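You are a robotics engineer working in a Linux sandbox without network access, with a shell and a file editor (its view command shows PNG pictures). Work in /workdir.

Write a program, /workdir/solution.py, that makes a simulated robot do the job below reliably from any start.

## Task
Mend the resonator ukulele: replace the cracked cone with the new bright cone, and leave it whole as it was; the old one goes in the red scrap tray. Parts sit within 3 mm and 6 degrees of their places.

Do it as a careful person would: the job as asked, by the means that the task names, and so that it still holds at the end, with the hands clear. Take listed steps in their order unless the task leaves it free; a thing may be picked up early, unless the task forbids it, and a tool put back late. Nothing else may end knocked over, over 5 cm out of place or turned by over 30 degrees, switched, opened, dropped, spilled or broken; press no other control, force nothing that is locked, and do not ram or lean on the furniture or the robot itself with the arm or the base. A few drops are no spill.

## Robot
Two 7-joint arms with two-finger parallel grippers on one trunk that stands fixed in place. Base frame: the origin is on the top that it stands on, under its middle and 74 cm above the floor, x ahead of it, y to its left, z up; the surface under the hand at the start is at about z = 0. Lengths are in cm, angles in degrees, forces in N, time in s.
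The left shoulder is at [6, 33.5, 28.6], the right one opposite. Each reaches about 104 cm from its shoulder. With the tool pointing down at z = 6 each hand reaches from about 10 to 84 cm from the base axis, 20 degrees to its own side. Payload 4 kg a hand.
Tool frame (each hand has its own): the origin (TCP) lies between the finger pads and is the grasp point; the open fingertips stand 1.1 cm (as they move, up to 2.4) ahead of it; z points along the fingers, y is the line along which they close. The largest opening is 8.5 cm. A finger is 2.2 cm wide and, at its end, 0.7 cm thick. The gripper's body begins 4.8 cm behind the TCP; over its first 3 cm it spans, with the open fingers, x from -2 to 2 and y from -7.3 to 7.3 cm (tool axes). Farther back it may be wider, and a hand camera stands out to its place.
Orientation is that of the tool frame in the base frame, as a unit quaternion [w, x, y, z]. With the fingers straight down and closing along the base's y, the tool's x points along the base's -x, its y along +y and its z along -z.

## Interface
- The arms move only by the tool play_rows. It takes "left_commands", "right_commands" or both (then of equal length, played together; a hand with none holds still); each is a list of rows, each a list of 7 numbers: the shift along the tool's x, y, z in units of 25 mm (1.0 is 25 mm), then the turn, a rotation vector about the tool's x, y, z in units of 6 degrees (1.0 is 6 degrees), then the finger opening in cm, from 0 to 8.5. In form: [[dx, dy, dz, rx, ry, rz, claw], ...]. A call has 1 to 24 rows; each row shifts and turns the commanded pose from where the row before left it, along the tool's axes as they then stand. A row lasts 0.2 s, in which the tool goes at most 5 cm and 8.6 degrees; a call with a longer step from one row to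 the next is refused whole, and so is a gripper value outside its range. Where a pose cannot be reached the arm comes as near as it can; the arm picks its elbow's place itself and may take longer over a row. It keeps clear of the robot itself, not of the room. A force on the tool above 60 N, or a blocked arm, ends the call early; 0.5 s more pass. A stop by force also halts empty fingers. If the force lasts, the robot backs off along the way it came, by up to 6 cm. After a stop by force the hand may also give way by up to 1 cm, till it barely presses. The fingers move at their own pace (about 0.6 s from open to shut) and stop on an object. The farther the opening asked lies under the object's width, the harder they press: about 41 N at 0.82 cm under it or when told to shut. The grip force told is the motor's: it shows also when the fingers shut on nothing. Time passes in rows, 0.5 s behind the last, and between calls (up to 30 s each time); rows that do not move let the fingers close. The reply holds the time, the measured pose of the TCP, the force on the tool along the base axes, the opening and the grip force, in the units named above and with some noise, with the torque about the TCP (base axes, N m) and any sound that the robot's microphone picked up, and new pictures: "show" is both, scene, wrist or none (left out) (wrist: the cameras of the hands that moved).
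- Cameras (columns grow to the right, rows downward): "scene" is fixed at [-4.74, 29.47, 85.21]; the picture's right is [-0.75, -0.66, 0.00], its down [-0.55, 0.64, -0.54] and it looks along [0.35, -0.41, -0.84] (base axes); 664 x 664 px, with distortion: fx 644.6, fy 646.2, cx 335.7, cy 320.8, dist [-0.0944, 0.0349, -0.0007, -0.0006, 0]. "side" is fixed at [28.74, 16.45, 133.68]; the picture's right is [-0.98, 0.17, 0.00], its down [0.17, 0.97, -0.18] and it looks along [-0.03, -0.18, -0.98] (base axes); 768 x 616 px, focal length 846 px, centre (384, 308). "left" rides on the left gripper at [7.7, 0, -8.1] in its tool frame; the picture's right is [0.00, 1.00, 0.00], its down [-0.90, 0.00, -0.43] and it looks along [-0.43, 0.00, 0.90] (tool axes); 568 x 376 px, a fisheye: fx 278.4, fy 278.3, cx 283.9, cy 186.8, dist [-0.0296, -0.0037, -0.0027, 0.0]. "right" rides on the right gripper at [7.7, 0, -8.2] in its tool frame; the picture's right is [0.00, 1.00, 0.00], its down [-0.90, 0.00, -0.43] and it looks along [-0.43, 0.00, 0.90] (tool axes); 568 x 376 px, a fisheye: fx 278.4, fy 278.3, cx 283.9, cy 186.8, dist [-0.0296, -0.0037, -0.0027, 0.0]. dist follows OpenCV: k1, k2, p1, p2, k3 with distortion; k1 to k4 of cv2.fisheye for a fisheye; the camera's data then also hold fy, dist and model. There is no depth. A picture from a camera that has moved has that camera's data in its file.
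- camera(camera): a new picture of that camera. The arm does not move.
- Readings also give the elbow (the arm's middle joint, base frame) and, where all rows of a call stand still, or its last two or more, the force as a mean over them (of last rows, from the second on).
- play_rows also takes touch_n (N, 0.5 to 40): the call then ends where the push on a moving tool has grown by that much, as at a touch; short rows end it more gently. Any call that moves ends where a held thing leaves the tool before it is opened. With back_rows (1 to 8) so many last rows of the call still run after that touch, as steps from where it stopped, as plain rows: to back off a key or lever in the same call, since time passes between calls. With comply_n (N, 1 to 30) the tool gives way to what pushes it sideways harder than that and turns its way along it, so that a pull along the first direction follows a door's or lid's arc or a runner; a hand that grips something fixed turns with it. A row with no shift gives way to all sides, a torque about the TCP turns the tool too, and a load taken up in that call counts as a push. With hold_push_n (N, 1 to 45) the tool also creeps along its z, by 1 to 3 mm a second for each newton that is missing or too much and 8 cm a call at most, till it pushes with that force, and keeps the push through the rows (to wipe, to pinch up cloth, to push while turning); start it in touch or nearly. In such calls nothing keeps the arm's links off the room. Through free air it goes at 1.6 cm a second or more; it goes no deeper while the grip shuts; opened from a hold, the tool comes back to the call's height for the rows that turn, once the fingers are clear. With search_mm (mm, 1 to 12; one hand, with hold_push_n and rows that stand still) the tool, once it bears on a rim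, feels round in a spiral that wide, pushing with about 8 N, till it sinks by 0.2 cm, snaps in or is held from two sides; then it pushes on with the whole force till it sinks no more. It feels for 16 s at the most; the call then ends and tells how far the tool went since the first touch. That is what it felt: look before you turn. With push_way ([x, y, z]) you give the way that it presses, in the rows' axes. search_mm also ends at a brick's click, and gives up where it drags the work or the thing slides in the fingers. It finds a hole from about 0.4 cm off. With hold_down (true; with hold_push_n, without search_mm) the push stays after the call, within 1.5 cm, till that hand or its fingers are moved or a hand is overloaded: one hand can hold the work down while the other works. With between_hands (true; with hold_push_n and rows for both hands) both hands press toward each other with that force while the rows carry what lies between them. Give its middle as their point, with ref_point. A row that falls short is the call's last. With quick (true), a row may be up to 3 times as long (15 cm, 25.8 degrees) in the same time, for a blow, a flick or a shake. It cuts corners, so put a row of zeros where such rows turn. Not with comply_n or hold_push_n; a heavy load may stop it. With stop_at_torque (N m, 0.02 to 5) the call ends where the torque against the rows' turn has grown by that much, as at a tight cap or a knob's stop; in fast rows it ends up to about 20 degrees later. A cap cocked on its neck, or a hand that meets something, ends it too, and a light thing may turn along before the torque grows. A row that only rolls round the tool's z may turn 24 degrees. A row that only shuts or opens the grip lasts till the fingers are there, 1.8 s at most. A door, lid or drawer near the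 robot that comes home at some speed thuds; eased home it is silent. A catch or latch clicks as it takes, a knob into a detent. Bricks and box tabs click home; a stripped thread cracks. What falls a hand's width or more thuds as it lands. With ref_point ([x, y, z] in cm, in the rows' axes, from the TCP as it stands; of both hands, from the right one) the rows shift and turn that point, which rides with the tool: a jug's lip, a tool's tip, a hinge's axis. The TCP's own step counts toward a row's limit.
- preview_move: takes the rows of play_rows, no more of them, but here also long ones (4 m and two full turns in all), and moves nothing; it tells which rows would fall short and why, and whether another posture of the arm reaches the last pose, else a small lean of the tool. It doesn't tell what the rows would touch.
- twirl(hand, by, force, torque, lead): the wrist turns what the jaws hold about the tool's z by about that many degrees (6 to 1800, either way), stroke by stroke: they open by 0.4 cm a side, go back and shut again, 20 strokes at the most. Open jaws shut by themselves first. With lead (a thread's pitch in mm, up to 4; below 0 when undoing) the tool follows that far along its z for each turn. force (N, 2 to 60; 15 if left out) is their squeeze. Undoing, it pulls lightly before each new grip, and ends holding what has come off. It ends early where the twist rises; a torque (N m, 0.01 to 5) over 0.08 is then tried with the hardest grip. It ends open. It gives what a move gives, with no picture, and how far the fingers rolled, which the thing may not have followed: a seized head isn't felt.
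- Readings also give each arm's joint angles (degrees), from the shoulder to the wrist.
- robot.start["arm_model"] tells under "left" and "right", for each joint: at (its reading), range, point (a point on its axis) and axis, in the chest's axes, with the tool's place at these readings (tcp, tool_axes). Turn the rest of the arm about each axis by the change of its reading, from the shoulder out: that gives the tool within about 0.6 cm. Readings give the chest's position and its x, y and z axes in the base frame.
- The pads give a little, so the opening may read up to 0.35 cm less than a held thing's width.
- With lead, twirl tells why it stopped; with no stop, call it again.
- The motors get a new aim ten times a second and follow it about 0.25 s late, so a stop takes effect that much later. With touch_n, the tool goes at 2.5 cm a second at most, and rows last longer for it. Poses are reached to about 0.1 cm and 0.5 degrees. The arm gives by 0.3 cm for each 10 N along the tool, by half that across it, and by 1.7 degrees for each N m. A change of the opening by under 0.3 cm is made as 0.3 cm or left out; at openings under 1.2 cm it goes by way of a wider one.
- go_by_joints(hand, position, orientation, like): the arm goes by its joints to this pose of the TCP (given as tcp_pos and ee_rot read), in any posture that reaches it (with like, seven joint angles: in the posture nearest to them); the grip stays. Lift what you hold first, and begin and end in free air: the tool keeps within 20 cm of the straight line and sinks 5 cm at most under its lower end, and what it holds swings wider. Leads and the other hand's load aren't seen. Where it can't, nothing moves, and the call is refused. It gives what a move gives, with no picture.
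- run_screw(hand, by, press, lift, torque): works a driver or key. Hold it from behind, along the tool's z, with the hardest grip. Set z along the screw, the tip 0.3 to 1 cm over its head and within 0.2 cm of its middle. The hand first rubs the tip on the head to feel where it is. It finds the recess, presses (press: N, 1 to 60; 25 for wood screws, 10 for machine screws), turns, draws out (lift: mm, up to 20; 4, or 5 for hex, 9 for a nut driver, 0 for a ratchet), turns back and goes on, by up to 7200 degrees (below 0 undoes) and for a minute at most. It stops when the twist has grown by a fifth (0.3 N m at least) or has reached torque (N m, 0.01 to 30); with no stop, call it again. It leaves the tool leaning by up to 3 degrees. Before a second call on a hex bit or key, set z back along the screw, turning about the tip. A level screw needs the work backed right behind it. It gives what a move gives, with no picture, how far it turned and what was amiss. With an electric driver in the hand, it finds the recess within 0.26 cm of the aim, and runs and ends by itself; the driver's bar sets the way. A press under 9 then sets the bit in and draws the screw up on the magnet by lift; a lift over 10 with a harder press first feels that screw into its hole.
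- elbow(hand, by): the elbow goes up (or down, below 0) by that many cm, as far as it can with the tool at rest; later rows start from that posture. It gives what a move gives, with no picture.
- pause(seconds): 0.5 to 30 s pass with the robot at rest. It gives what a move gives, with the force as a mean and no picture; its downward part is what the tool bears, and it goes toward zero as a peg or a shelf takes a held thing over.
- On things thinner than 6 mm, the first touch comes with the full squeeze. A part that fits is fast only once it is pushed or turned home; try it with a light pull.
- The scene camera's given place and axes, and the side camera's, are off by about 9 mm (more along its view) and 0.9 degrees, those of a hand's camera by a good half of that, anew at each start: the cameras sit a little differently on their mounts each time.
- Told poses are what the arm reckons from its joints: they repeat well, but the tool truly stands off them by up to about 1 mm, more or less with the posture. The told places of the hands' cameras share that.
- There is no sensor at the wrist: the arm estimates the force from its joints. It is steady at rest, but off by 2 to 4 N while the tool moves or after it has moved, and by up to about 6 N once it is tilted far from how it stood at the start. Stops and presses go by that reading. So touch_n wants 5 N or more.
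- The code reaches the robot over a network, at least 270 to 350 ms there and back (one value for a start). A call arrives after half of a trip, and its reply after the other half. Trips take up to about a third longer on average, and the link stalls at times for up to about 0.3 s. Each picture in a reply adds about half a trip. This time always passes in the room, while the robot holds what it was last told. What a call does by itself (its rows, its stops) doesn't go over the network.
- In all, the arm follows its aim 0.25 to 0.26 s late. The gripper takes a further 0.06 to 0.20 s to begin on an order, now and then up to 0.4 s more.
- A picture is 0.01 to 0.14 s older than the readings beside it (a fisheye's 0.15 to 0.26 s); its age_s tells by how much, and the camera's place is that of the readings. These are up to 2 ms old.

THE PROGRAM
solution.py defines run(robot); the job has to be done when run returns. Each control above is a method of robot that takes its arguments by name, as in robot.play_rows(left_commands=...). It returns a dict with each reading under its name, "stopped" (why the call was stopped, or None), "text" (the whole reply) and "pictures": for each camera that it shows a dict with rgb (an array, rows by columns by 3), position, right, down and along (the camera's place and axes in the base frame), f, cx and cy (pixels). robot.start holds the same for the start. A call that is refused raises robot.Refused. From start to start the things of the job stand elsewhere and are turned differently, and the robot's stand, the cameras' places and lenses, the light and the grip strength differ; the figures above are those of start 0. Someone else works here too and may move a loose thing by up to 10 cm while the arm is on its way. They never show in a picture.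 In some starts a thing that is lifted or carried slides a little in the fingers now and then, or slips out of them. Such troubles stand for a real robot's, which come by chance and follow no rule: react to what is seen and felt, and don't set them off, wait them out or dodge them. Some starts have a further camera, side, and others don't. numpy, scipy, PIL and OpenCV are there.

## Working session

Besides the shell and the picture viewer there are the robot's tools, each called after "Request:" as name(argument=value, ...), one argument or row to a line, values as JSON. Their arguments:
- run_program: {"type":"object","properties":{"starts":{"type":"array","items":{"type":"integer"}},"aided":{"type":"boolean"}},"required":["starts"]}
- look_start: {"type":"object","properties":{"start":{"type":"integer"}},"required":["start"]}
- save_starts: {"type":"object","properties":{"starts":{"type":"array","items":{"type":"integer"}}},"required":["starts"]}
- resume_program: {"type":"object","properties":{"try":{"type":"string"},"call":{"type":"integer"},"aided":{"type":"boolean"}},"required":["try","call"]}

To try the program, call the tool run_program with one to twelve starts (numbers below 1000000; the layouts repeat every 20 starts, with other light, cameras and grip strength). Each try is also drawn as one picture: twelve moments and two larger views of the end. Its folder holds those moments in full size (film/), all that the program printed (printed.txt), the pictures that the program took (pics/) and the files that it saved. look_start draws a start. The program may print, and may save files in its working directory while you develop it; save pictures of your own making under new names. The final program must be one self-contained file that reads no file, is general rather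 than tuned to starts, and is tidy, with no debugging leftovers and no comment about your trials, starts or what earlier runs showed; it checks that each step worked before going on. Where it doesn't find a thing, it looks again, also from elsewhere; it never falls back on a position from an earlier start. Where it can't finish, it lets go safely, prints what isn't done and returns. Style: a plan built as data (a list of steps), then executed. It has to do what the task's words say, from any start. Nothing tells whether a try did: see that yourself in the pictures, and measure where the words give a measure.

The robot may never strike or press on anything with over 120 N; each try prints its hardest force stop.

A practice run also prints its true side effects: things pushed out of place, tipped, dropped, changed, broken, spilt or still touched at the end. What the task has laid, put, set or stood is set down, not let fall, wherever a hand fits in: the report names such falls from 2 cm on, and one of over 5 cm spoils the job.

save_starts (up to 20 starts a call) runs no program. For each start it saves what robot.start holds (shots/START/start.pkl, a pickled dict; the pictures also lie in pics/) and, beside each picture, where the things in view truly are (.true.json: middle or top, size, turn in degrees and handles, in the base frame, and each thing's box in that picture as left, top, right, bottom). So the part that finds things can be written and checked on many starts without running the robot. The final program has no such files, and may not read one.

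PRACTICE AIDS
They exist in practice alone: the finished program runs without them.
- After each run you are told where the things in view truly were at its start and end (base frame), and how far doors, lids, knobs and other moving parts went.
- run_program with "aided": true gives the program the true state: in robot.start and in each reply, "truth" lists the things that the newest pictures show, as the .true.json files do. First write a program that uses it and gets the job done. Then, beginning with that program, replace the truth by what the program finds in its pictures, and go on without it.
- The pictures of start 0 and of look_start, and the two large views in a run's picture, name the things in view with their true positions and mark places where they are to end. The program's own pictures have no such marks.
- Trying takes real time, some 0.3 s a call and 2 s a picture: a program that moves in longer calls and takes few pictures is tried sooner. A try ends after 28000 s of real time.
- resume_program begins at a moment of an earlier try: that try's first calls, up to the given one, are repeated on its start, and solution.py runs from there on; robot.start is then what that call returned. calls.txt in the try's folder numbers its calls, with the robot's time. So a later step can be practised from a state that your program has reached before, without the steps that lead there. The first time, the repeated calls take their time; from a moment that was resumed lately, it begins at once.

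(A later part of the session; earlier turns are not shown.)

```bash
cd /workdir && cp dev_v6/p2_things.py dev/p2_things.py && diff -r dev dev_v6 | grep -v '^Only' | head -20; ./build.sh hook.py; awk 'length>120' dev/p*.py | wc -l
```

```text
diff -r dev/_resume.py dev_v6/_resume.py
3c3
< _ST = _pickle.loads(_z.decompress(_b64.b64decode("eJztXXt8FNW9DxIeQpSHoEipLAExhGTz2CQkCO6BKAtGchG1aAGTTTJhU0KSbjZg6gXpVaThs5ZWVhF8Xnxhe4sKteKj3b3V2np9ltYqaFss0NKCithibVXu7J7znc1OMuxrNruz/L5/7G92zpk5Z37n/L7zO79zZmZt5h37RmQEsNqT4x7Q7rI7XR7/5qB2V2tbm9TgqXZnuqQbXJ5rnzgjI8M13VRoLhzSLDW6alz1bTVtre3TTYtLSs3lFXkmi7lQ/ikzV5Qt5TkkqcbZKh+yuNCfEvgpElsiR31ri8te76ppbHXWSyEZg3lcrc5vdmglLnM2tdWsampwOaabys2lRXxvY1PLMsmJsxaaxe5vtDa1uEz2lmXNkr/aliLztDxTcZm5LM+UX2EuyTOVFZrL80wl5uI8U0WxWb6kohL5YFxNc13rKvmw4mJ/erHFXCpnKCszW5YOcTYtc4QopNBcKufJl5VRbJF1Ip+kHLkUpeTLV1FYJOcSMqAa/gd5w6hHFKuhH57aQ0F8d08N8f0qFeUXFZf7VZJfUhyo3TT5qmXdBJSVb6nwq6jCEshQJKulTLlGqMpiLvLroUguQL7C0gpz6dIh9Q6p3WWSFdXkamptEYoQevArVq5lOXLZbwhUYzG6TWFhCb+6PKE//3+lT+WpetrSpR53P5fHliHgzurecT1LPTk2NufjI+su2L3QxgbzPDY2+1vv23aMulFyD+3WiQOZcZ7ghvWYao/kHtmzY2scHDxmaLeOHjbzMFXH99jYhAEX7L7yyDr3iB6932OzPrPFj60isXsDcw1Yd1n8sLHpPKPNl/2qH6/ZWHVjADY2HHsWVfA8zH5z4CjJ3c04+PnKLOJ80zYPmdn24Ns2tmCTyHtWiKHw7JfO3rgk5x8v2HyzvypnHjLTxi4xj/I3geTO6m4xgdzeBXXz93z82OfBDaUFsEdyn9OL8YTValZ3Ywqbe7jauLo1wsieFtatFUb2tLNAab7a84X2LxOl+RbWih557V6RVPmJUO2idr7hu/6RQAvJXaib5XHFTgtUZ7zNN6n8Sn8ft7H5PlH9s0NtkKv2Ft7vbV6P2GAz+JbcxkFr9Of1Z1f0bp1e9qcj4yrzg9oJnA17e1rIqS1JktwDXM4OWaNyPv+NKLPFvkLyuIfWBS7QJLeq/G9gvdTickqiw10hOudFONdnXNmSO7O96VsilxndUtkYzDu15O7faV/lsfm+tjZwuHy/a2p2eaoy3EMaW1v9XaKt5luhPUI5tEOuoSPffbZcuYZlkqmuqb2+o8nlcRQEipwlzMc3EceNE8c5igIZRgiLC270EzV3WJT6OEqqMhylgfxjYI8mkU2UP7S+daXkNLU1212SduFfxbl54UXQg7IxjG9oFD4adcwOLTyr3mmvXy418KbRLH2UaF9RunZz9F76UGQbK84D1TvlktvlKrSZXE57p8fdX24v3uLTRb/wsbWiX+xVaQBXVBTUOhNFi9MP61je0Sw1S6Zmyd7YLClNe4U4pW8gmiQ39NywYmZB75y+VijAf31MdX3BroVsGtcnyu95bbAfUX6x2B/cgP31qt9g+cgmyh/hlNpbW+wyL5qEKtRNzJQmzgqtwnxceQn0PC6yKiBbh+Q+0+5cUbOitUFqDnilmf6bTWDrDLtLffvy30d+vlG+fWFP8Pa1WzDgoumC2uw3y/+vPCqTjVMmYQms5pP2izqIjQBb+WqgQ7EhaeeF/myszhQur28pE3vFhkZeuZZt/vsFasnGoAy0vm/KdvnSl0zhVThfMD9jz/LLhWp5cv5McaOdOYxrjBX/OuAE8eQy3C6m/bd8sHwHYLPfDtzIefLsA/5/D8nNzu8ONlbJ1Sxp+FOVP+Sq5snH/EV/08YGvS2cgzLuJcgXmWm/oUm5vyi9QdnwHut2Edb9bx6qndU1zWY9UuE78sG/Lg29Rus713bO3HtTvc37+iheS+vR+456n1y8iCcfdP+l/+NP/9VmPbx8wRPHb9xl8+68Z9XW5Que5MmH1089I2veszbvwf+85an3XrLarD+Y8svOR54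aKo6+eWTL5tsWyPlEl7OO5Xc7nmx5LLfwmmK7zSv2BmsuuQe2Nzc18LtoF4d8+5H9IZUzqmjH9Et/E8yVDcHV2tpc0/0O7FU8H6VAscHvwNgb9JAirWWHbBX+m63f0BzXc+9kDG8336Vf8M7jW1gjOs+17/D+4qv0d8GcE7KVOYVLd/2jvPaO2tS2L0eT2rJ8vVvWuVfyBvKxq3m3CrWsqcJN9pVeHrAxGyuwcQ1wj2wiNx3fpJzAOWVX9w8BS+XJs6SA3dp8F18n+JLfsLby5EtncXMMOspsTjfDCybD+gvEHUlyODWNyhpiVIeP37jzy1+skPv9kEeuKLhZRRzefW/MOj7y7Xabd/8TphfvfviAzfuXlz985d+jn+JHH6pp3TP++CHZ+PJm+I1NPs269Zt+v/kEP/r9mYN+VbX0VZv1b/s7Tnwx4aTN+8TJzZNcV23kR//t2MDbdj/7S5v1/TmBwm3ea664q2bgCQ9PVvz9+au9c2965fZuDqPjxm7W5FjNtXGJcH5nm8SFwid03NTDfpRzYwgRMtQI2o8oOjQZe7vbT4ffglpbV7R73Oe2dKxo6zTLoxGnZF7R0exqsjsDfkpWjVOSPaZ22dmtd3k2edwDAjk97kEtDTzLJtkHXeep7FfnWe9Z6Mmp6lfVUHXnrR7HY+4BDa7ONsl/0BmN5Z6u7/D0/u5+MzzV1dWXn5QR+KnKcHnqumb7ftsvg0AgEAgEAoFAIBAIBAKBQCAQCAQCgUAgEAgEAoFAIBAIBAKBQCAQCL3hmDVUEggEQqpAzU/EUwQCIdnQ4iXiJwKBkCz05KPXLr6p8b4HThA/EQiEPoa2nxTKSxkMMj35Kpy/mGxJSC6oPfoWkfMR5Pa/b7571YF+gp8GqtLTpd3C6yFZsvf7AvFbcqA1riD9R4fw/VfLHnvno8GKvGrxvunXXnGman/68ZXY0NRDX0vUA+2D+kUpCbriWNj72el9f4mdh9RSi5fAR59cZ7906jtZYv9wDZlufBXUH/QTys9aeki8RHv0fr+IVBL0hZqv4r+/xMdvqSPj5SG11OKlQR883jhszXBxnhFi/yiVTDe+6slT0B/0c2p9JF6ifLQP3x+tJOgLLb6K/v6ik/+cMjJeHlJLLV46UTCyRpJGsU/2bn/IsWE02/bgrrMOLTxPSQ89j9H5KjxP7W3+46sr/4nrHaXSx5iES5SH9kD7oD7RSaMhVcdP2n642q4ivb/o4z+njoyXh9RSi5cq3qvf5b16jCjvfOU/8uP8qE+onSd7fjB6fzVSnkoPaTQkKj4Ue30i9cOjvb/o4z+njoyXh3h68L6t5qXPP6xvsrw1lvmGjM94ae449td/rzS9dcFXlXScT2kP0T5qP1Yf3krceBlSq7+lS3/pXRoN+sWH4o0LxeqHw874/kT7z6kj4+Uhnj5OkWpeanvx3orbVl7A3nzWbt0/3qT8x/HqcSHaJzre0p93ICMdL0Oq/dV088d7l0ZD/PEhveJCkfIUTz+XZZy8f8ur95yv2BlP7ylhX+rxDE83royXh3i6SZHgJe5PmNiDo3ZsX3/uBNEuE5R03i7jFP0r7RFAeN7i+RLHO5DRzWsG/VW96m0QaTBo81Wk4ye97kPq/hUpTzlc1eftnDle5DP1kLBP2Gs4fjOK1IuHeL5sNumfe9sWj8tmW83fm+Boy2ZrXpyYN/uzbDZrfd1LxX/IZtX9pv2rvmSCom9FjxHyVqz9I1regYx0vJwov9AY0mjQ5isuR4UdP+kVF9LqX+F4ivc32Ge2ImGPsE/YK+yX5zOujJeH6r5Wv/renRNFvkns2JSJV3SdP0m09yQ27bM39rW+P0lJx/HQd6S8FW//iJR31FJrvNy3cTeCvgjPV1wmPi6kGY8Jw1Owo6uufnzLhleD9gd7hH0iH+yX5zOujJeHuJ4vFPkms7k/yN1Ycd5ktufj1f91zZLJ7MjInc/tfG0yK3tzzw3bZl+o6DdS3tKrf0Qap1NLY89rEnpHtHyVuLiQVjwG8ZJwPAW74uebrNgj7BP2Cvvl+Ywr4+Wh/SNmrHjdcZHIl8Mml676U9XoHNEOwf/cfiPnLbSXXv0j0jidWvY+7sd5023d2OmCWPlK/7hQuPkpxE+0eAp2xc+Xo9gj7BP2Cvvl+YwrY+WhDQcGjT3vpznC/qeIfLnsysYtrzx2Ti77Q8m+L6urc9mcif9h2emaEjFvoX3U84nx9o9I43SnlsRX6YHY+UrvuFC4eAzivjz/pB48BbuCncEeYZ9qv4Gfx7gyVh4qn3v35g935LKPzpr38SeWqez5LxY8dc27U9mU/kcLKkfmCX7IYz/ePbNp1uHwvMXLmaS0j95xw0jjdL1L4qv0Qux8xaV+caFw8ZjvrF351pLNk9iq/vP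aTdsuVPwJNU/BzmCPsE/YK+yXl2tcGSsPfbp21jef2ZYn/JV8VvDQgSUrnstnj9cMr8gaYVb+h+Mt6B/tgfbRO24YaZwuVOJ44qv0Qvx8xWX8caFw8RiMe3i89SI254Ul2/+3KUfEd4M8BTuDPcI+sR/2y8s1royWhxZ3fjrn00ozO267++wxd5nZrkctD9RmFbCLjn9vXsv9Bayt9mTGl4MKWcXxD1/dO65Ak7egb+gf7YH20TtuGGmcLvS4bCGJr9IL+vEVl4mLxzRXd2asy81hB4cfbF80bIriX8CfsObelX2gOU+xM9gj7BP2Cvvl5RpXRstDfFxVyIbvWvpyra1QjK8K2SUVo92LXigUcfNgupq3oF/oG/pHe6B99I4bRhanI746PZAovkpcPIbPD+WyZ6Sc5R/+aqqYj4LfYRbzVAWK3UHCXmG/PL9xZaQ8NGWr4/frBhWxxg/Z/f0vKGL//mjZi5dUFrHtnVln7l1ZxB648+/7r95dxJrfPFw89smiHrwFfUK/0Df0j/bg6bm6xw21+gX8OoxHef5JyvgRcS/E6/t2PUOy14GevutFuYyVr/SPx2Dcs/PdpQfuXJ/PfjG72bpovVnxJ4b9cPuVP2kM2insE/aK/bxc48pIeaj8neeHfGVQsbDjYjb10IaXNlqLRTyomF2bU3BL545idmetbdfaumKFt3B+6BP6hb6hf7QH2kfvuKH6OPhx8LcQNwu3Dl+f57QT97xjkqTB0Fd8pV88hs9nm9nko/MWjKguUPyLZza9v/yJhwpFfy1ib1nXVn/yWpFin7BX2C8v17gyUh7i8elidv1996/741gLe3n/JRNmz7CwgpWtx+/7hoUt2vnu2K0PW5R0HA/9QZ/QL/QN/aM90D56xw3Bf/DbMA5E/Apx92ifc1Svu0/2847JkUZDX/NV/PGYlQ+uufH1iwrZD/Y++ZvbbsP4SLanZ+f839Q1QX+iY92YEfu3FDN2clr7ltKgPb7wl6+3PTfQIo4zrsR1hOOh+Svudb9w1CLi1iXsp0e/vclWUSLGRSVs09P/WbXjlhJ2fMWnLtdei6Iv6A/6hH6hb+gf7YH20StuCL6Dn4ZxIOJXiLtjvhDrHKJ9j4TWc42nB28ZDcniq9jjMbxfBsc9vF8UMe/GqWd2LS4W44JixW75+UsUe914+R210sASZb9RJa5Di4fmHV7MNt1bIuy6hHU8MqP1qjGlbPjc89Z6ykrZpsV3PfZobalYR1Wq5Mf5oT/oE/qFvqF/tAfaB+0Va9wQ/Aa/DONJxK8wDsR8IdY5YH1WrO/p4uX35J00HxcaDMnmq9jjMYi3lJq6Hnnt5WLFv5h+rP7EV56xRM1P0do/P6407eSbXz97T/83Stjrndb3tlpLFH1Cv9A39I/2QPugvaKNG4LP4Idh/Ij4FeLumC/EOofExNf1ik8nO55O8XYu9ear6OMxX7v63QbzguC4B/4A7Cra8V+046t08dPUUou3Z34yZOOfx5eIeJFF0T/aA+2D9oouboh+gH6BfoJ+g36EfkXrF05PpA5fcdmTL7T4Rx87iT1+nS5xMLWMlrchY7tvEF8RokHq8FWs/BPvOAQy2vFouswzqmWsfi78Lvhh8Mvgp/HzQxJfEWJB6vBVrHEQveK80cb702Udl1rqHUdEHIyfn/iKEA+Sz1fxzjPpNY8e6XqKdFsnr5aJnqflkviKEAuSz1fxruPRa51ipOtV0+05RLVM9Do4no/4ihALksdXeq2T1us5kEifB0q39zyoZaKeM0D8i5dDfEWIBX3PV4l6Di3e52wjfd463d6jpZaJeo4TzyUi3sXLI74iRIPkPY+j93P+8b7HJNL32aTbe0rVMlHvycB7H8BbPB/xFSEa9B1fJfo9SvG+Jy7S9wWm23vg1VLv95DhPVrgLfhbGCfivzHWt6ebNBr6jq8S/Z7KeN/DG+69uyg/3b6zo5Z6v+cVvAV/C+NExLewbgLxr1R7fjDNpcHQd3yV6PeAx/udg3DfNUD56fYdQ7XU+z368Lf4+YPxLcTlsb4L/hfmI5P9foZwMk34zmBIPF/19XdWYv2OVLjviaH8dPtOtFrq9Z0i+FsYJyK+hbg8/Cl+niJlfRfWTWA+sq/ef8X3h5fpNZ40GhLPV339HbtYv9Op9V1ONY/p9b3FVJXxfgcS/g/GiYg/IS6P+USsg8D6LaxDhf+FcSTmI3n9Yn+/qD7fnaZ4fXKROL6Klqf0+k5wrP1R67vnah7T63vWqSpj/c42Pz44TkR8C3F5zCdinIf1W1h3ivXy+I905MfxOJ/W+9sT891p4qvUQOL4Klae0ut+GK2/j3w4DudR81hs92XjSC3eRnugfdBe8Gfg38Dfgf8Df4ifP1fxl+A/wZ+CfwV/C/4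X/DH4Z/DX4L/Bn0uMv058lVpIHF/Fy1PxxhuijaciH47DedQ8FmvcwyhSi7eV9hDtA38FPID4EeJJiC8h3oT4E+JRiE8hXoX4FS8vOF+IeBfiXzge8TG946HJ+Z4OITLoz1d681Ss8znRzt9ovW9bzWPxziululRfL/TP00cp/hbGVfBXwAOYr8P8HfwfzO9hvg/jPMwHYn4Q84WYP4T/xcs3K/ONes83x7sewphxd6NBf75KFE/FOn8caT/Set+2msfSZB5bU6qvF/pX7FXYL+wZ9g17R3tjfRTGhVg/hfVUWF+F9Vbwp7AeC+uzsF4L67f0/u50vOshDN4fDAb9+KqveCq++1ik+gjPY8a8n4aXuC7oG/4WxkMYH2G8hPbEuAr+CtadYj06/B/En7B+HevZsb5da/273t+djnc9RF99ZyfB0mDQj6+Sw1N9hXTzq8Oh79YRc6n9Hke9vzsd73qISOOqxlinZTTE3y/Tm6dOV6QOX+n13el410OEm7cO1QvNIyYG8fdL4ql0ROrwFZexf3c63vUQ4dZxqeNboXoivtIX8fdL4ql0RKrxlbbU+u50vOsh1LwV6/xhqB6pP8eH2PtltON84ikjIVX4KnYZ63qIvnlfDSE2RN4vtZ7LiHYehXjKCEg2X+kv1eshQsun9wEaA+H7ZbjnMmJdp0I8lcpIFl/1tSS+Mha0+2Wkz2Xosw6YkFroa75KtiS+Mga0+mXkz2Wox380jk8H9BVfpZokvkptqPtl9M9l8Oza47/Q81K7GQOJ5qvUlRRvT2XE/lwGz0dxqvREovjKOFKv98Pz89H9um8Q7LdqP4t4Kp2hN18ZV5J/ZSRo+1nEU+kMvfgq3STFr4yBnn4W8VQ6I16+SndJfJXa6OlnEU+lM2Llq9NNEl+lNtR+FvFUeiJavjrdJfFVakL9/jpqh/REpHxFMlQSX6UmSP/pjXB8RfLUkviKQOg7aD/3QDIaSXxFIIRH/O9vFydiJPWQxFcEQk8k+33gJE8tCQQCgUAgEAgEAoFAIBAIBAKBQCAQCAQCgUAgEAgEAoFAIBAIBAKBQCAQCAQCgUAgEAgEAoFAIBAIBAKBQCAQCAQCgUAgEAgEAoFAIBAIBAKBQCAQCITYcEfXAL7hcXnq3IPszc319hXtntWeHHdms9To8ji2O35YlbHO4/jRes9CT05Vv6qB8p+nuioLnx/x0vwXJrziXfjnzl/dvud33n11n18+//FHvePP63rXbVnnbbjj4L7v22ZY/3n49epRqyWrv4SeZ+sv/9npPqOxxNP1Hb6vv+Mn1dXVl5+UEfipypAP7KrMysi4qdJ1y42V1fMdlf5z3epxD3A2LXOcqo5rbAMve+PvT1ud2fctuqzwT9bac+yrJ76x0nvrvmG/X5W50Crt2fH68z9zWr+7+3eDL85c59Wu48tyDfrJNXjs5VWV3/iiXtSgwz2wrdleL3GNDa1vXSk5TfIel9RLpXCp5eEudcy/1ri/uGxwFfv+4U2jTP1nMTba9+uf/+MhrepV9b/V4zjUVTl3X7N7xMfPHbHWtDouOuuDP3rRyuK/Femn7hPHrEK9gzqWdzRLzVrXIpc45sC40QMnL5nFvm566kcbjmf75MNr/2f38p+Fq2nL0+eXf3ryI+vFuWuanvvxMqVG4r8X6ZHWtK6pvb6jqbeugJo6Mh/I3tE4izn+dt2UCx8fxh44a+qha6aMZeFqevGcxV/6a/LZda3vfbStUamR+O9FulYdTwbwEWqaVe+01y+XGkz1rS2nUuwD95Q/+6N509kFnzuOPryB+X7beG9e84DfalmRUt3qjIMHD8rFXfJ55tJLf+NSuoCV/7ciPULFDnbKVXU57Z2nqOrqJQ0fdFVPZ7e/KDVt+TaT+8DaTY/c0xa2DxwffNV3/ZqZOevje95feJlSJfHfi/QIqzq0LsAG4RR7u2XlVEnusdt+VvHSg2dO9NXOm/yw48CQsP3A9uf8Rf52nnbO0sptG4I9Vvz3zhXpWvXsF1LbDndmgGgdz7kzHfaWBo+g2w7z/wP6Wy0Q")))
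---
> _ST = _pickle.loads(_z.decompress(_b64.b64decode("eJztXXt8E1W+Ty2IQJWHRStbIRSEttA0j7a0CObQIgGrVRCVK2BJy5RU0qakKS8F+rlXQDSKrvEBPi+4Kz4uujy8IrrJinKXu6Aoi4isbhHd1QUBwQfu7l3uJOf8Js2000ySyZPf94/8JnPOzJz5/c7ve37nMTOt3R59v5/Kh6WuXGf3ZofZ7nB5N3s0O2xNTdwcV5Wzm4Nb5HBNf/4ClcoxRq3VaHtZuTpHtaO2qbrJ1jxGPaOoSKMrGaXW6TWlo0epDXpNUcksmofjqu02/qAZBfxhWt0o79F8Ru8Pv8Uy1doaHeZaR3WdzV7L8Xm1LLl9HofNPr9FKnGuvb6pemH9HIdljLpUU6yje+vqG+dydjirVsN232mrb3SozY1zrZy37CUavlS6Mg1f8AKDVlM2Sl2q1xj4XVpvQqlvj66IvzO4I2uNbSF/HH9Iqe9e9Xy2klKNQTerl71+riVALzqNoZg/r16r0fP60ZdptKWQS9BM54qhmYJohl1PQjU0tYNu6G6xcrRsv0g7BboSnzKKNd77KCr2aqOsxKssnU7D39JovW+7qNR/QUFBvGbLvEot0ZTwmiop86mo1sI1O9S8euod9bZGVjH4XL5fPV/AMshjXuQrwQxdwF2NYrepE++AvbNmuZxpDpdJxeDMaF9ZXbNcuSYyMXPJEdOmTBPJe7tpw8Fe40yEjPHuuItz9m5XbX2Z3TfV3PDRdy/+UzihyXiKbcAeztm/Yz32HSwc02EDrkSNFzRzH1E9d5nIkO6D3phybIWzX4fK7jIZt6/1Yh1LbG9UqoGsOh9MxLDF4IXJc81f2J5pj9A9ZJiBbUwr853MRMyHfBucs50r0PMZ9nixl1fkQJ8iTWTKpbxim57nnBcHeAXNPuEVmt1TVL5mZu4PO01kHDUJ58xo7x6+3EY5Fri0E4cJqtWM9g4UNHdfsUO1M0L/jl7Vrgr27+hbvqt5tNcztRWyq3kmnmFKnz6KJY0AM0yFPTWtUIXaeRxVrFbrrc/zTZ7y23jtbzjI2+FmZodLAl3Pl78V7lLYIGMf9x3I29jvht68PkuI9e7XToDyOtqnc91CPo5zdnfYW3iN8vm8jU+3RnMD53L2rvHdoJq3Kv/vwlqu0WGndiI60Jy2lZ3r57WscnZrrl/CcmlAd8LGRbSics70xeaFLpPnVno438bVWx2uSpWzV53N5q0STdVLAmuEcGgLX0JLgfMSvnBz5nLqmvrm2pZ6h8tS6LvkOOYJnv5wXDY7zqLzZei3lnmTsJHGSm4xCOWxFFWqLMWBrqpm2dj1e9faFnB2dZPV7OCkL34lnJteXAd6EDb60A2Jiw+AMuYEXjyj1m6uncfNoaaRvHomsy+7urQ5Or96b8g2kJ0HVG/nr9zMF6FJ7bCbF7uc6by9qMWLWb3wjIU6dkikAbgjnV/rhF2anb5Py7wWK2fl1FbOXGflBNNeB4cKVSI/8NzXwn4D1M4xzFV99+cR3Z+/akE2VoB+dq7Z1mjmeUnNiiJWMSmAQzMCVXwDXLkICputalcEsYr9RYBsEipm1++o3lOB19czd/RvqORdH7K1cM6eZntDdYNtDmf1RaLdvI2Nb+sCs0PcfG384Z01M/P45uuErwHhGysXa9v9zVcJy2w+xCcsOcKTjZ0nYQ5YzcO1sTKwDR9bearhBtgGJ53XXyFq1MHyemYRtpdtSOTlS9nkbS+glCQLrkFYwTx59OZpEbLGQSiz00f4gdxL8vlWatAbU/nkbfwxuT/yqvvQt4cmGw6y5oJcyrRW8bm3YRtMk8ef5Fvpd9bw+YrZ0eXjqS5pPJXlOzsfT73DmvPxc72pkzhRuAXJ+n702jxZmxfVC+2LUBuEDfepdjdh3FF4/NYDH7xsMp78sOrqvcUbA+/ReMBif0397lMm93rTtaUniw6ajCdyLD3/+GgWTf5iyhXv96huMhm/+fW23n1G7DC5dw15bOrbY0to8jcj9+80X0pM7qOZR9/af/tKk/vdZbnDei9Kp8lHp+1eccpWz+drLWp47+Myk3FgyRfHsisKfMnuG5a6Jy3/wy9NxuvoXn/JOeeFzdb6ObQVXU3BNz98PMSCUdB43v/4dGYilxxh9bSnw2azVrdvgeGs7S7INkTFgHxQnqClbOG9wtvYeh3NcgeNTqYxu3UWnXjrw0w+Oillpp+a76uAvAssp6a3zE5s/7LUiz3L07lnXc7IxkNY9Q30rOG+CHCwyTP+Uxb6FpnaVX5tLmOo8jtoPjLhFp8P0WTC9nrKfs1YajylWJo84QVaJzxF1/ouYyLGlnZHTwD6K4KbLpjHW2PKcf727JJOZQxwqg/PaSZ9/cIg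3lm2/WmXMbN/4O2591kO3//K/ItNxi1lnmPf/n2CyX3iwAcv7X3mHpr82dnnHipo45OPsfbG+Hvv/1/Mp8nf/G3L3Od+7mlyt2lv0ZvvzjYZ91+QMfnNO4ppctv3pz6ZsC+TP3ro+qcWrptnchtezPfm5AK6Xu58Vl39AaPlrnbeZFlKtfESrYKCNoxtlPU4y3Kx/xjZhYSLUGXAXr//5LfzH6EnAnvb+0+L14NstoZml/OyxpaGpsUavjdi5zQNLVZHvdnui1Myqu0cHzE188FurcP1iMvZ3ZfT5ezROIdmeYSPQVe4KtJqXKtcU125lWmVcyofW+myvOjsPsexuInzHnRBXalr9b00Pd2ZNtZVVVV13Tkevp9KlcNVs7rc88c0FQKBQCAQCAQCgUAgEAgEAoFAIBAIBAKBQCAQCAQCgUAgEAgEAoFAILw4ZZQnEQgEItbw89Deq5fXPfPcj8hPCAQizugYJyE/IRCI+CIYL6lIoER+QiAQ0YL0uJIUL238/vEnFx5NE2TncVWyQu54W7JJBCKZEGqcpBLx0YVs/0UimSpxVXB9JLlEKApsJ8JDcL0Fi5Ok+OjmGZ+OmX59T3Lm38wTRn6Swfb3FeVLHb5iG0H4OVklQlmckmzXuh7HTVVeC5+HxFKKl7rmo76kx7ev1vVZ1pcd30+Unip85dcj6An0QtP7CvoJ3B9v/kG+ii/EfHWR4F9QjwLTleK1xJOR8pBYSvFS53yUKcgfC/tXc1ymaH+q8FVHngI9gp5AhloPE1QiFEVHvpLbrqVIfRJkpDwkllK8BHx05tDG5y33DSDrN2y5+Kupl7P0LJFMFb4KzlOgL9Bv1/MKySIRykA6Hod6A5Lm7yhTI15XjofEUoqXyv5Uu8U9LYtd7wryzxO19YYDA9lx2UI6HB+aH8cKocetUjx1yPrnPQvOivWcrLx8viD2/R6p+gN+2Hm/xC8hXzBeSxYZKQ/RdH98JMVLnl6DVbsmZZNv/rFAfWDQlaTp3afLHlgwSPgP+eH8UB6pfpIyvKV8vxlkMJ6Sur/A8yBfJRakx72VlvLauUxJP4T94E/BeC1ZZKQ8RNOzBSnFS/veNBvbBqsZP6rJhsxNG1ddNkRIh/MFXj9TsE9ovBV9/qG75cet4nqWmPEjomt0HEeKlgxWf2g9uYyozj27ds9TV7D9fj8EfwJ/Bf+l6ckrI+Uhmq4WpBQvUX8cQtZpHhpiacoR/kN+apdsQf+CPXwIzls0n/LjdiDl9ptByotbsR+YXJDiq9j1e8Q8BX5pcVRdvnncYJZP3aH/AvloevJKpXiI5sshw84eapqRnSPw0rJ3h44q/zmH1Nxau/TpzUNZPDeMjF9Vs0v/eQ6pShv999qiIYK+Bb3K5K1wxxGjwz9y41bkq+REML6KQb9HgqeoX6gFfwT/BH8F/6XnT16pFA/RfMPIqbyh16++YpjAS6N//uBT25FhTO9XkYXpk5vV668S8sP5QN9yeSvScURl+Sd43BqYjnyVnJDLV9Hr90A/RMxT4Efgj+CfsB/8l54/eaVSPETzDSeTXspfU3b5cPLRd0v//ZaZw8mx/pt3bN47nLT1G9vwvmWE8L9k30eL1pdfRW6e9ura+/YMlc1bSo0jRso/Uv1mkJ3H38hXyY1Q+Ur5fg/EF9AvAb8BPwK/Av8EfwX/pedPXqkUD9F8uWR48cIvKgfkMv/OJfcd7THw8rdzmZ/nCek0XpLPW9CuKDWOGC7/BOs3dy5Tla/Ot/VX4fKV8v0eGE+h+YcJfgR+Bf4J/gr+S/Mnr1SKh2i+fDKlbu0fXrw0n3xe9Om/qqrySemkJx8/sSmfbH1jXP34r/PJxKE3GjY75PMWtCNgP6XGEUPlH7n9ZpCQH64T2/VlcX8uIkURKV/lyJbB+j33ti44MPPxYcL4Cvgt+BX4J/gr7KfnT14ZKQ+dvHjyd2cMI8lb/3fTtlsOjyR56ccLK/qPYn46ivzUOn7+9vX+/3J5i17XPy6v9DhiqPwTrP4Emz9QZn2Z8us0wpVdz6+mKpTiq8j7PRBf0HGMEWTizpkbf1efy8ZN8gT/BH8F/6XnT14ZKQ/R+KSAFD5/dGbDjgLyanXfsox+GjJj8U8Tf6rQkNOmJy/JekIjpAfjLWgnoN2AdkTpcUS543YgpeoP5I90fQbEWbFepxEdmapQmq/C7/dYqxarVuTnki/7ftl8W588wY/Bb435T+Qctfr9FfyXnj95ZaQ8tOUFw3OzMwrJiNMPTW58tpA0zT6n+lcPLfNbLem7Zdbu2SYtKTt9Ys+h7EJJ3oJ2AdoJaDfAXtCuKDWOKHfcDqS4/kB+4Dml1r/SfPF/rjRCmaKIFl+F3++h9SyfbOdy5534/UhWr8C//f4K/gv7k1VGykO0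P6Ul15QNcN62U0vy1lk+W9FDR+pOkGfTB+mYf0rzFrQD0C5AOwHtBrQj4vnFSMcR5Y7bgYT6A/mB5yA+g36lss8XJatMVUSbr0Lv90B8sfnwrKOPrSog75Vbjbet0gh+C/4K/kvPn7wyXB76x8m5715ToSMbF2f0PLRAR5577Pu2aW/oSOknb/X6RQ8962/piXXf1/qBv+nIW3R8p5CVQyO0C9BOQLtB0/OFdkWpcUS57RdIyA88B/EZ9CvjO76OiA1ixVfy+z00nteQ4ccn39Svys9P2x85Mu+157WCv4L/0vMnrwyXh0Z+dd+uNUY9iy/0ZHpu4T2LN+lZ/0hP7njm2RV/Hmggj802bWmt8fMWXK/PyxunvF6nFdoBaBegnQD7QDsC7YpS44hy26/A46BeQT2DepfDZKqvXzjfETu+ojJ4v2fBhmV3vT9CS1469Jv9DzwAcYiObH9z4v+OXOb3W5A0PXlluDy0u+2aIeVjDaRwge30M3cayG2bDw9c9ysDuaHhaefO4wa2LsEg5IfzHTC2Vp3Zq2PzaDqhHYB2AdoJaDegHYF2RTzfGO44YrD2KzA/8hXCi9jzFZXS/R46buqPL2jcriPuNSN7rp6hZ/PW4O8GlCHKlhVZ/drW+nkS2gGarhPaCWg3oB2BdgXamUjHEaXG7QLzIV8h2iN+fEWldL8H+jEQb0D8kSpxVaJJaBfAHtBuQDsC7Qq0M5GOI4rH7QLTka8QnSH+fEWln4eAt8BvYDwn1catElUGG09Tyh6dH4d8hegK8eerWLXnKOVJufOVUv12ep5Q4zvkK4QcxJ+vYjVeglKelLseTO68CIyX0XTxeBryFSIUxI+vYj0fhVKeVGrdCcw/wnwkzE/S6yBfIcJB7PkqXut9UMqTSq3rhfVdME4F679gHgXiL0iHfijEd8CbUJ7EWC+aKOvQcX07FbGKr2K/nhqlPKnUc1Owfh7Gv2B9PfAWzPfCuD3EZ9APhfgOeBPKE6/ncZR670Kkz/3ILEeKInZ8Fe/n1VDKk0o9lw72hucVgbcgnoJ+Isw3QjqMl0H8BvEd8CaUJ9bPO0f63gWlnquWeXyKInZ8Fe/3AaCUJyN97w/YF+wNvAXxFvQTYXwL5hdh/hHG9WG8DHgQ4jvgTSiP0u+Toekd+Ub8fYx4vddBXnyWqogdX8X7fUso5clI36sI9gV7Q7xFz+8f34JxeZhPhHUSkA48J36OEOI74E0oT7jf+5H73YzE/G79+Ybo8xW0j9D+xut9lijlyUjfWy2MLzJ7g/1hfAvG5QPXtfvX38E6CZh/hH4hjJdBPxTiu3C/9xPedzNwfjG+iD5fwfgG9BuCfZ8lWu8LRylPRvpdELAv2BvsD+PyMJ8I6yBg/Rb0C+E/pEN+OD7U+qTMdzOQrxID0eercNtDpb/HglKeDPe7a/R4fz8R7A32h/gI4iWInyCegviKnsc/XwjxGMRncuN1ZdpB5KvEQvT4SjzfF+54g1Lfu0MpT4b6XVuwH9gT7Av2BvvT8+cL41EwPgXjVTB+BeNZML4F6fR4jTAeFq3vZuD7/hIZ0eMrqfm+cOdzIv2eMEp5Uuq7y4I9mH3AXmA/sCfYF+wN83kwvwfxEcz/wXwgzA9CvxDmD2E+EeYXo/XdjNR6n3KqQnm+kltPwl0vE2zeGWVkUjxvD/qn6ZmCfcBeYD+wJ9gX1kFAfYD1U7CeCvqFsN4K1l/BeixYnwXrtaL13YwU/V5FikJ5vgo1Dg+3PQssN0qlpHhdJOhfsAezD9gL7Af2hHgF1m8BT8D6dFivDjwD69lhvArWuwd7/3yk382I1fqtONXbFIVyfBXpOGdk4wUolZKgX9A36B/sAfYBe4H9wL6wfgvWncJ6eeinAY/A84HwvCA8PwjxlPi9jUp9NyNW67fiW29TFcrxlbLzyDgfE1/E67nSju9xpDLy72ZEe/1WoF6w3kYHkdfLYDwV2Xwf2j0+SDy+AhnqdzOitX5L7vhFoB6x3kaGyOulXJ4Kdb4P7R5PJBpfBZfi72YotX4Lv2+YSIi8XobKU6HO96Hd44FE4avwZajrtwLLh+8DTEyEXy9DHZdUZh4Y7R4bxJuvlJfi9VuB18f3lyYHwq+X4c77RvaeNLR7bBAvvoq1RL5KLoRfLyNdVxfZe2gR0UWs+SreEvkqORB6vRT3/5R5bkF2ORExQaz4KtEk8lViI/R6GWycKjrzJGjv2CLafJXoEvkqMRFGvQxxnCrw/OHaDe0dW0SLr5JHxuf7O4iuEUK9VHQ8PexyImICpfkq2WUOkxhfxRfy62V8eAoRHyjFV6kmka/ii+D1EnnqfESkfJXqEvkqPpBbL5Gnzi+Ey1fnm0S+ii2C10vkqfMRofLV+S6Rr2ID6XqJPHU+Q37c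jbK9RL6KLqTrZXx5Cu0bXwTjK5RdS+Sr6ECqXnZ8j2ts4ym0b3whXS9QypPYD4kGxPWyo0SeOh8RvF6gDEdi/Y4MifZeaLRnYiD+75FPbYlAIBAIBAKBQCAQCAQCgUAgEAgEAoFAIBAIBAKBQCAQCAQCgUAgEAgEAoFAIBAIBAKBQCAQCAQCgUAgEAgEAoFAIBAIBAKBQCAQCAQCgUAgEAgEAoFAIBAIBAKBQCAQCAQCgUAgEAgEAoFQCo9u6k43XA5XjbOH2WqtNTc0u5a6cp3drFydw2XZaHm5UrXCZfmvVa6prtzKtMoL+T/bVldoTbfnf//Xgv92nzxcvbFuzDb39PrVt2+9+mP3T5Oy8zK+XOSeOyR7zZIKm/vttH1Xrqte6fZeoePZ0vk/m50X1BW5Vt9L96VbXq+qqrruHA/fT6WKP3B1Rca5c8sqvv3PBRXzjlRXeM+10uXsbq+fa+mqjA/cv/Kz2VqP0fOr/6i556WX3dP+kr9IM26/+4q6b/UT7prp3nTrjYuzV0w3XvbbESU7DPO7KONuvgQq1fKK9cuXVFTm1LEStDgvbLKaazmqsd61tgWcXc3vcXCdFAputTTYrWYV/1Lz+tSLJ5GHX/1m9SNnyknb70ytA55ZL1W8yvSVLstXqysmaR9874Ezrx4zbrxh3oOTe7e5wcrsvxHSu64Tp4xMvRm1dnPtPG6OutbWKHVD/GWzXt+6cHTVncVkedaIT4b2Guu552xafp79gDFYcb+cfEvrT+dOGreWX39349S5QnHZfyOkyyxu7xpfdQhW2pzhR5dv+Ns48uTpqpqsmf09dQ1v7Tqb1psEK+1BU5r+HF+a/g++MGDZ1uuF0rL/RkiXWdqL7LxiHXbz4i6K+vGeVxrPWorJ1oeHZ+8/fbWHP763uqf1t8GK2iN9S/kxvijfbt8za/pou1BU9t8I6TKL2qNlXouVs3al1GZVevnkw+PIw5fc+GXP3f28JfW88FpZ0JK+d/cPn3mV9sTB3QeW3zpaKBH774Z0qTKe8+GkUNKa+ubalvrOKEG+9znYvXz+hXn08YYMcvejFfdb/5rZVQW5szBNpQr9dlpFUnQ7Lc5uPja27HB2s5gb57gYJ7do/h/hZxqm")))
15c15
<     job.bench.latched=False
---
>     job.bench.latched=False; P[BISCUIT]=level(29.8,3.5,5.9,0)
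17c17
< PLAN[:] = PLAN[0:1]
---
> PLAN[:] = PLAN[7:8]
diff -r dev/p5_job.py dev_v6/p5_job.py
301,302d300
<         if arm and arm.aim.tilt < 135:
<             arm.swing_to(LOOKOUTS[arm.hand][0])
1590 ../solution.py
0
```

Request:
run_program(
  starts=[412,413,414,415,416,417,418,419,420,421,422,423],
  aided=true,
)

```text
start 412: the program ran to its end; ended at 508 s after 268 calls; force stops 0; side effects: none; picture: runs/047_start412/film.png
truly, at the start (base frame, cm): bright cone middle [27.3, 16.5, 1.6], turned -90.0 degrees; bridge biscuit middle [39.8, -4.5, 7.2], turned -90.0 degrees; cover plate middle [39.8, -4.5, 7.4], turned -90.0 degrees; cracked cone middle [39.8, -4.5, 5.0], turned -90.0 degrees; red scrap tray top [31.3, -28.0, 0.4], turned 90.0 degrees; resonator ukulele middle [39.8, 14.5, 3.5], turned -90.0 degrees; red scrap tray middle [31.3, -28.0, 1.0], turned -90.0 degrees; ukulele leaflet middle [62.4, 2.2, 13.3], turned -89.0 degrees
truly, at the end (base frame, cm): bright cone middle [39.8, -4.7, 5.0], turned -92.0 degrees; bridge biscuit middle [39.8, -4.6, 7.2], turned -90.0 degrees; cover plate middle [39.8, -4.6, 7.4], turned -90.0 degrees; cracked cone middle [31.3, -28.0, 2.0], turned -95.0 degrees; red scrap tray top [31.3, -28.0, 0.4], turned 90.0 degrees
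setback (lift off the biscuit): the biscuit slipped out of the fingers

start 413: the program ran to its end; ended at 457 s after 249 calls; force stops 0; side effects: none; picture: runs/047_start413/film.png
truly, at the start (base frame, cm): bright cone middle [27.3, 11.5, 1.6], turned -90.0 degrees; bridge biscuit middle [39.8, -9.5, 7.2], turned -90.0 degrees; cover plate middle [39.8, -9.5, 7.4], turned -90.0 degrees; cracked cone middle [39.8, -9.5, 5.0], turned -90.0 degrees; red scrap tray top [31.3, -33.0, 0.4], turned 90.0 degrees; ukulele leaflet middle [62.0, -2.8, 13.3], turned -92.0 degrees; resonator ukulele middle [39.8, 9.5, 3.5], turned -90.0 degrees; red scrap tray middle [31.3, -33.0, 1.0], turned -90.0 degrees
truly, at the end (base frame, cm): bright cone middle [39.8, -9.4, 5.0], turned -90.0 degrees; bridge biscuit middle [39.8, -9.4, 7.2], turned -90.0 degrees; cover plate middle [39.8, -9.4, 7.4], turned -90.0 degrees; cracked cone middle [31.3, -33.1, 2.0], turned -89.0 degrees; red scrap tray top [31.3, -33.0, 0.4], turned 90.0 degrees
setback (put the cover plate back): the cover plate slipped out of the fingers

start 414: the program ran to its end; ended at 446 s after 232 calls; force stops 0; side effects: none; picture: runs/047_start414/film.png
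truly, at the start (base frame, cm): bright cone middle [22.3, 11.5, 1.6], turned -90.0 degrees; bridge biscuit middle [34.8, -9.5, 7.2], turned -90.0 degrees; cover plate middle [34.8, -9.5, 7.4], turned -90.0 degrees; cracked cone middle [34.8, -9.5, 5.0], turned -90.0 degrees; red scrap tray top [26.3, -33.0, 0.4], turned 90.0 degrees; resonator ukulele middle [34.8, 9.5, 3.5], turned -90.0 degrees; red scrap tray middle [26.3, -33.0, 1.0], turned -90.0 degrees; ukulele leaflet middle [58.1, 0.6, 13.3], turned -90.0 degrees
truly, at the end (base frame, cm): bright cone middle [34.9, -9.5, 5.0], turned -84.0 degrees; bridge biscuit middle [34.9, -9.5, 7.2], turned -90.0 degrees; cover plate middle [34.8, -9.5, 7.4], turned -90.0 degrees; cracked cone middle [26.3, -33.2, 2.0], turned -87.0 degrees; red scrap tray top [26.3, -33.0, 0.4], turned 90.0 degrees

start 415: the program ran to its end; ended at 396 s after 220 calls; force stops 0; side effects: none; picture: runs/047_start415/film.png
truly, at the start (base frame, cm): bright cone middle [27.3, 16.5, 1.6], turned -90.0 degrees; bridge biscuit middle [39.8, -4.5, 7.2], turned -90.0 degrees; cover plate middle [39.8, -4.5, 7.4], turned -90.0 degrees; cracked cone middle [39.8, -4.5, 5.0], turned -90.0 degrees; red scrap tray top [31.3, -28.0, 0.4], turned 90.0 degrees; resonator ukulele middle [39.8, 14.5, 3.5], turned -90.0 degrees; ukulele leaflet middle [63.0, -1.4, 13.3], turned -91.0 degrees; red scrap tray middle [31.3, -28.0, 1.0], turned -90.0 degrees
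truly, at the end (base frame, cm): bright cone middle [39.8, -4.5, 5.0], turned -90.0 degrees; bridge biscuit middle [39.9, -4.5, 7.2], turned -90.0 degrees; cover plate middle [39.8, -4.5, 7.4], turned -90.0 degrees; cracked cone middle [31.3, -28.0, 2.0], turned -90.0 degrees; red scrap tray top [31.3, -28.0, 0.4], turned 90.0 degrees

start 416: the program ran to its end; ended at 485 s after 266 calls; force stops 0; side effects: none; picture: runs/047_start416/film.png
truly, at the start (base frame, cm): bright cone middle [27.3, 16.5, 1.6], turned -90.0 degrees; bridge biscuit middle [39.8, -4.5, 7.2], turned -90.0 degrees; cover plate middle [39.8, -4.5, 7.4], turned -90.0 degrees; cracked cone middle [39.8, -4.5, 5.0], turned -90.0 degrees; red scrap tray top [31.3, -28.0, 0.4], turned 90.0 degrees; resonator ukulele middle [39.8, 14.5, 3.5], turned -90.0 degrees; ukulele leaflet middle [62.1, 4.4, 13.3], turned -90.0 degrees; red scrap tray middle [31.3, -28.0, 1.0], turned -90.0 degrees
truly, at the end (base frame, cm): bright cone middle [39.8, -4.5, 5.0], turned -90.0 degrees; bridge biscuit middle [39.8, -4.5, 7.2], turned -90.0 degrees; cover plate middle [39.8, -4.5, 7.4], turned -90.0 degrees; cracked cone middle [31.4, -28.0, 2.0], turned -90.0 degrees; red scrap tray top [31.3, -28.0, 0.4], turned 90.0 degrees
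setback (set the biscuit on the cone): the biscuit does not sit in its place

start 417: the program ran to its end; ended at 395 s after 221 calls; force stops 0; side effects: none; picture: runs/047_start417/film.png
truly, at the start (base frame, cm): bright cone middle [27.3, 16.5, 1.6], turned -90.0 degrees; bridge biscuit middle [39.8, -4.5, 7.2], turned -90.0 degrees; cover plate middle [39.8, -4.5, 7.4], turned -90.0 degrees; cracked cone middle [39.8, -4.5, 5.0], turned -90.0 degrees; red scrap tray top [31.3, -28.0, 0.4], turned 90.0 degrees; resonator ukulele middle [39.8, 14.5, 3.5], turned -90.0 degrees; ukulele leaflet middle [62.1, 0.9, 13.3], turned -88.0 degrees; red scrap tray middle [31.3, -28.0, 1.0], turned -90.0 degrees
truly, at the end (base frame, cm): bright cone middle [39.7, -4.4, 5.0], turned -96.0 degrees; bridge biscuit middle [39.7, -4.4, 7.2], turned -90.0 degrees; cover plate middle [39.7, -4.4, 7.4], turned -91.0 degrees; cracked cone middle [31.3, -28.0, 2.0], turned -90.0 degrees; red scrap tray top [31.3, -28.0, 0.4], turned 90.0 degrees

start 418: the program ran to its end; ended at 417 s after 221 calls; force stops 0; side effects: none; picture: runs/047_start418/film.png
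truly, at the start (base frame, cm): bright cone middle [27.3, 16.5, 1.6], turned -90.0 degrees; bridge biscuit middle [39.8, -4.5, 7.2], turned -90.0 degrees; cover plate middle [39.8, -4.5, 7.4], turned -90.0 degrees; cracked cone middle [39.8, -4.5, 5.0], turned -90.0 degrees; red scrap tray top [31.3, -28.0, 0.4], turned 90.0 degrees; resonator ukulele middle [39.8, 14.5, 3.5], turned -90.0 degrees; ukulele leaflet middle [63.7, 2.0, 13.3], turned -90.0 degrees; red scrap tray middle [31.3, -28.0, 1.0], turned -90.0 degrees
truly, at the end (base frame, cm): bright cone middle [39.8, -4.5, 5.0], turned -90.0 degrees; bridge biscuit middle [39.9, -4.4, 7.2], turned -90.0 degrees; cover plate middle [39.8, -4.5, 7.4], turned -90.0 degrees; cracked cone middle [31.4, -28.0, 2.0], turned -105.0 degrees; red scrap tray top [31.3, -28.0, 0.4], turned 90.0 degrees

start 419: the program ran to its end; ended at 421 s after 220 calls; force stops 0; side effects: none; picture: runs/047_start419/film.png
truly, at the start (base frame, cm): bright cone middle [27.3, 16.5, 1.6], turned -90.0 degrees; bridge biscuit middle [39.8, -4.5, 7.2], turned -90.0 degrees; cover plate middle [39.8, -4.5, 7.4], turned -90.0 degrees; cracked cone middle [39.8, -4.5, 5.0], turned -90.0 degrees; red scrap tray top [31.3, -28.0, 0.4], turned 90.0 degrees; red scrap tray middle [31.3, -28.0, 1.0], turned -90.0 degrees; resonator ukulele middle [39.8, 14.5, 3.5], turned -90.0 degrees; ukulele leaflet middle [63.7, 2.0, 13.3], turned -90.0 degrees
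truly, at the end (base frame, cm): bright cone middle [39.7, -4.4, 5.0], turned -90.0 degrees; bridge biscuit middle [39.7, -4.4, 7.2], turned -90.0 degrees; cover plate middle [39.7, -4.5, 7.4], turned -91.0 degrees; cracked cone middle [31.3, -28.2, 2.0], turned -91.0 degrees; red scrap tray top [31.3, -28.0, 0.4], turned 90.0 degrees

start 420: the program ran to its end; ended at 414 s after 222 calls; force stops 0; side effects: none; picture: runs/047_start420/film.png
truly, at the start (base frame, cm): bright cone middle [27.3, 16.5, 1.6], turned -90.0 degrees; bridge biscuit middle [39.8, -4.5, 7.2], turned -90.0 degrees; cover plate middle [39.8, -4.5, 7.4], turned -90.0 degrees; cracked cone middle [39.8, -4.5, 5.0], turned -90.0 degrees; red scrap tray top [31.3, -28.0, 0.4], turned 90.0 degrees; resonator ukulele middle [39.8, 14.5, 3.5], turned -90.0 degrees; ukulele leaflet middle [62.6, 2.9, 13.3], turned -91.0 degrees; red scrap tray middle [31.3, -28.0, 1.0], turned -90.0 degrees
truly, at the end (base frame, cm): bright cone middle [39.8, -4.5, 5.0], turned -90.0 degrees; bridge biscuit middle [39.8, -4.5, 7.2], turned -90.0 degrees; cover plate middle [39.8, -4.5, 7.4], turned -90.0 degrees; cracked cone middle [31.3, -28.0, 2.0], turned -105.0 degrees; red scrap tray top [31.3, -28.0, 0.4], turned 90.0 degrees

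start 421: the program ran to its end; ended at 395 s after 216 calls; force stops 0; side effects: none; picture: runs/047_start421/film.png
truly, at the start (base frame, cm): bright cone middle [27.3, 11.5, 1.6], turned -90.0 degrees; bridge biscuit middle [39.8, -9.5, 7.2], turned -90.0 degrees; cover plate middle [39.8, -9.5, 7.4], turned -90.0 degrees; cracked cone middle [39.8, -9.5, 5.0], turned -90.0 degrees; red scrap tray top [31.3, -33.0, 0.4], turned 90.0 degrees; red scrap tray middle [31.3, -33.0, 1.0], turned -90.0 degrees; resonator ukulele middle [39.8, 9.5, 3.5], turned -90.0 degrees; ukulele leaflet middle [61.7, 3.9, 13.3], turned -89.0 degrees
truly, at the end (base frame, cm): bright cone middle [39.7, -9.5, 5.0], turned -90.0 degrees; bridge biscuit middle [39.7, -9.4, 7.2], turned -91.0 degrees; cover plate middle [39.7, -9.5, 7.4], turned -90.0 degrees; cracked cone middle [31.3, -33.0, 2.0], turned -89.0 degrees; red scrap tray top [31.3, -33.0, 0.4], turned 90.0 degrees

start 422: the program ran to its end; ended at 434 s after 223 calls; force stops 0; side effects: none; picture: runs/047_start422/film.png
truly, at the start (base frame, cm): bright cone middle [22.3, 11.5, 1.6], turned -90.0 degrees; bridge biscuit middle [34.8, -9.5, 7.2], turned -90.0 degrees; cover plate middle [34.8, -9.5, 7.4], turned -90.0 degrees; cracked cone middle [34.8, -9.5, 5.0], turned -90.0 degrees; red scrap tray top [26.3, -33.0, 0.4], turned 90.0 degrees; ukulele leaflet middle [57.0, -2.9, 13.3], turned -89.0 degrees; resonator ukulele middle [34.8, 9.5, 3.5], turned -90.0 degrees; red scrap tray middle [26.3, -33.0, 1.0], turned -90.0 degrees
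truly, at the end (base frame, cm): bright cone middle [34.8, -9.5, 5.0], turned -90.0 degrees; bridge biscuit middle [34.8, -9.6, 7.2], turned -91.0 degrees; cover plate middle [34.7, -9.5, 7.4], turned -90.0 degrees; cracked cone middle [26.2, -33.3, 2.0], turned -90.0 degrees; red scrap tray top [26.3, -33.0, 0.4], turned 90.0 degrees

start 423: the program ran to its end; ended at 425 s after 227 calls; force stops 0; side effects: none; picture: runs/047_start423/film.png
truly, at the start (base frame, cm): bright cone middle [27.3, 16.5, 1.6], turned -90.0 degrees; bridge biscuit middle [39.8, -4.5, 7.2], turned -90.0 degrees; cover plate middle [39.8, -4.5, 7.4], turned -90.0 degrees; cracked cone middle [39.8, -4.5, 5.0], turned -90.0 degrees; red scrap tray top [31.3, -28.0, 0.4], turned 90.0 degrees; resonator ukulele middle [39.8, 14.5, 3.5], turned -90.0 degrees; ukulele leaflet middle [62.4, -1.4, 13.3], turned -91.0 degrees; red scrap tray middle [31.3, -28.0, 1.0], turned -90.0 degrees
truly, at the end (base frame, cm): bright cone middle [39.8, -4.5, 5.0], turned -77.0 degrees; bridge biscuit middle [39.8, -4.6, 7.2], turned -90.0 degrees; cover plate middle [39.7, -4.5, 7.4], turned -90.0 degrees; cracked cone middle [31.2, -28.0, 2.0], turned -105.0 degrees; red scrap tray top [31.3, -28.0, 0.4], turned 90.0 degrees
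```

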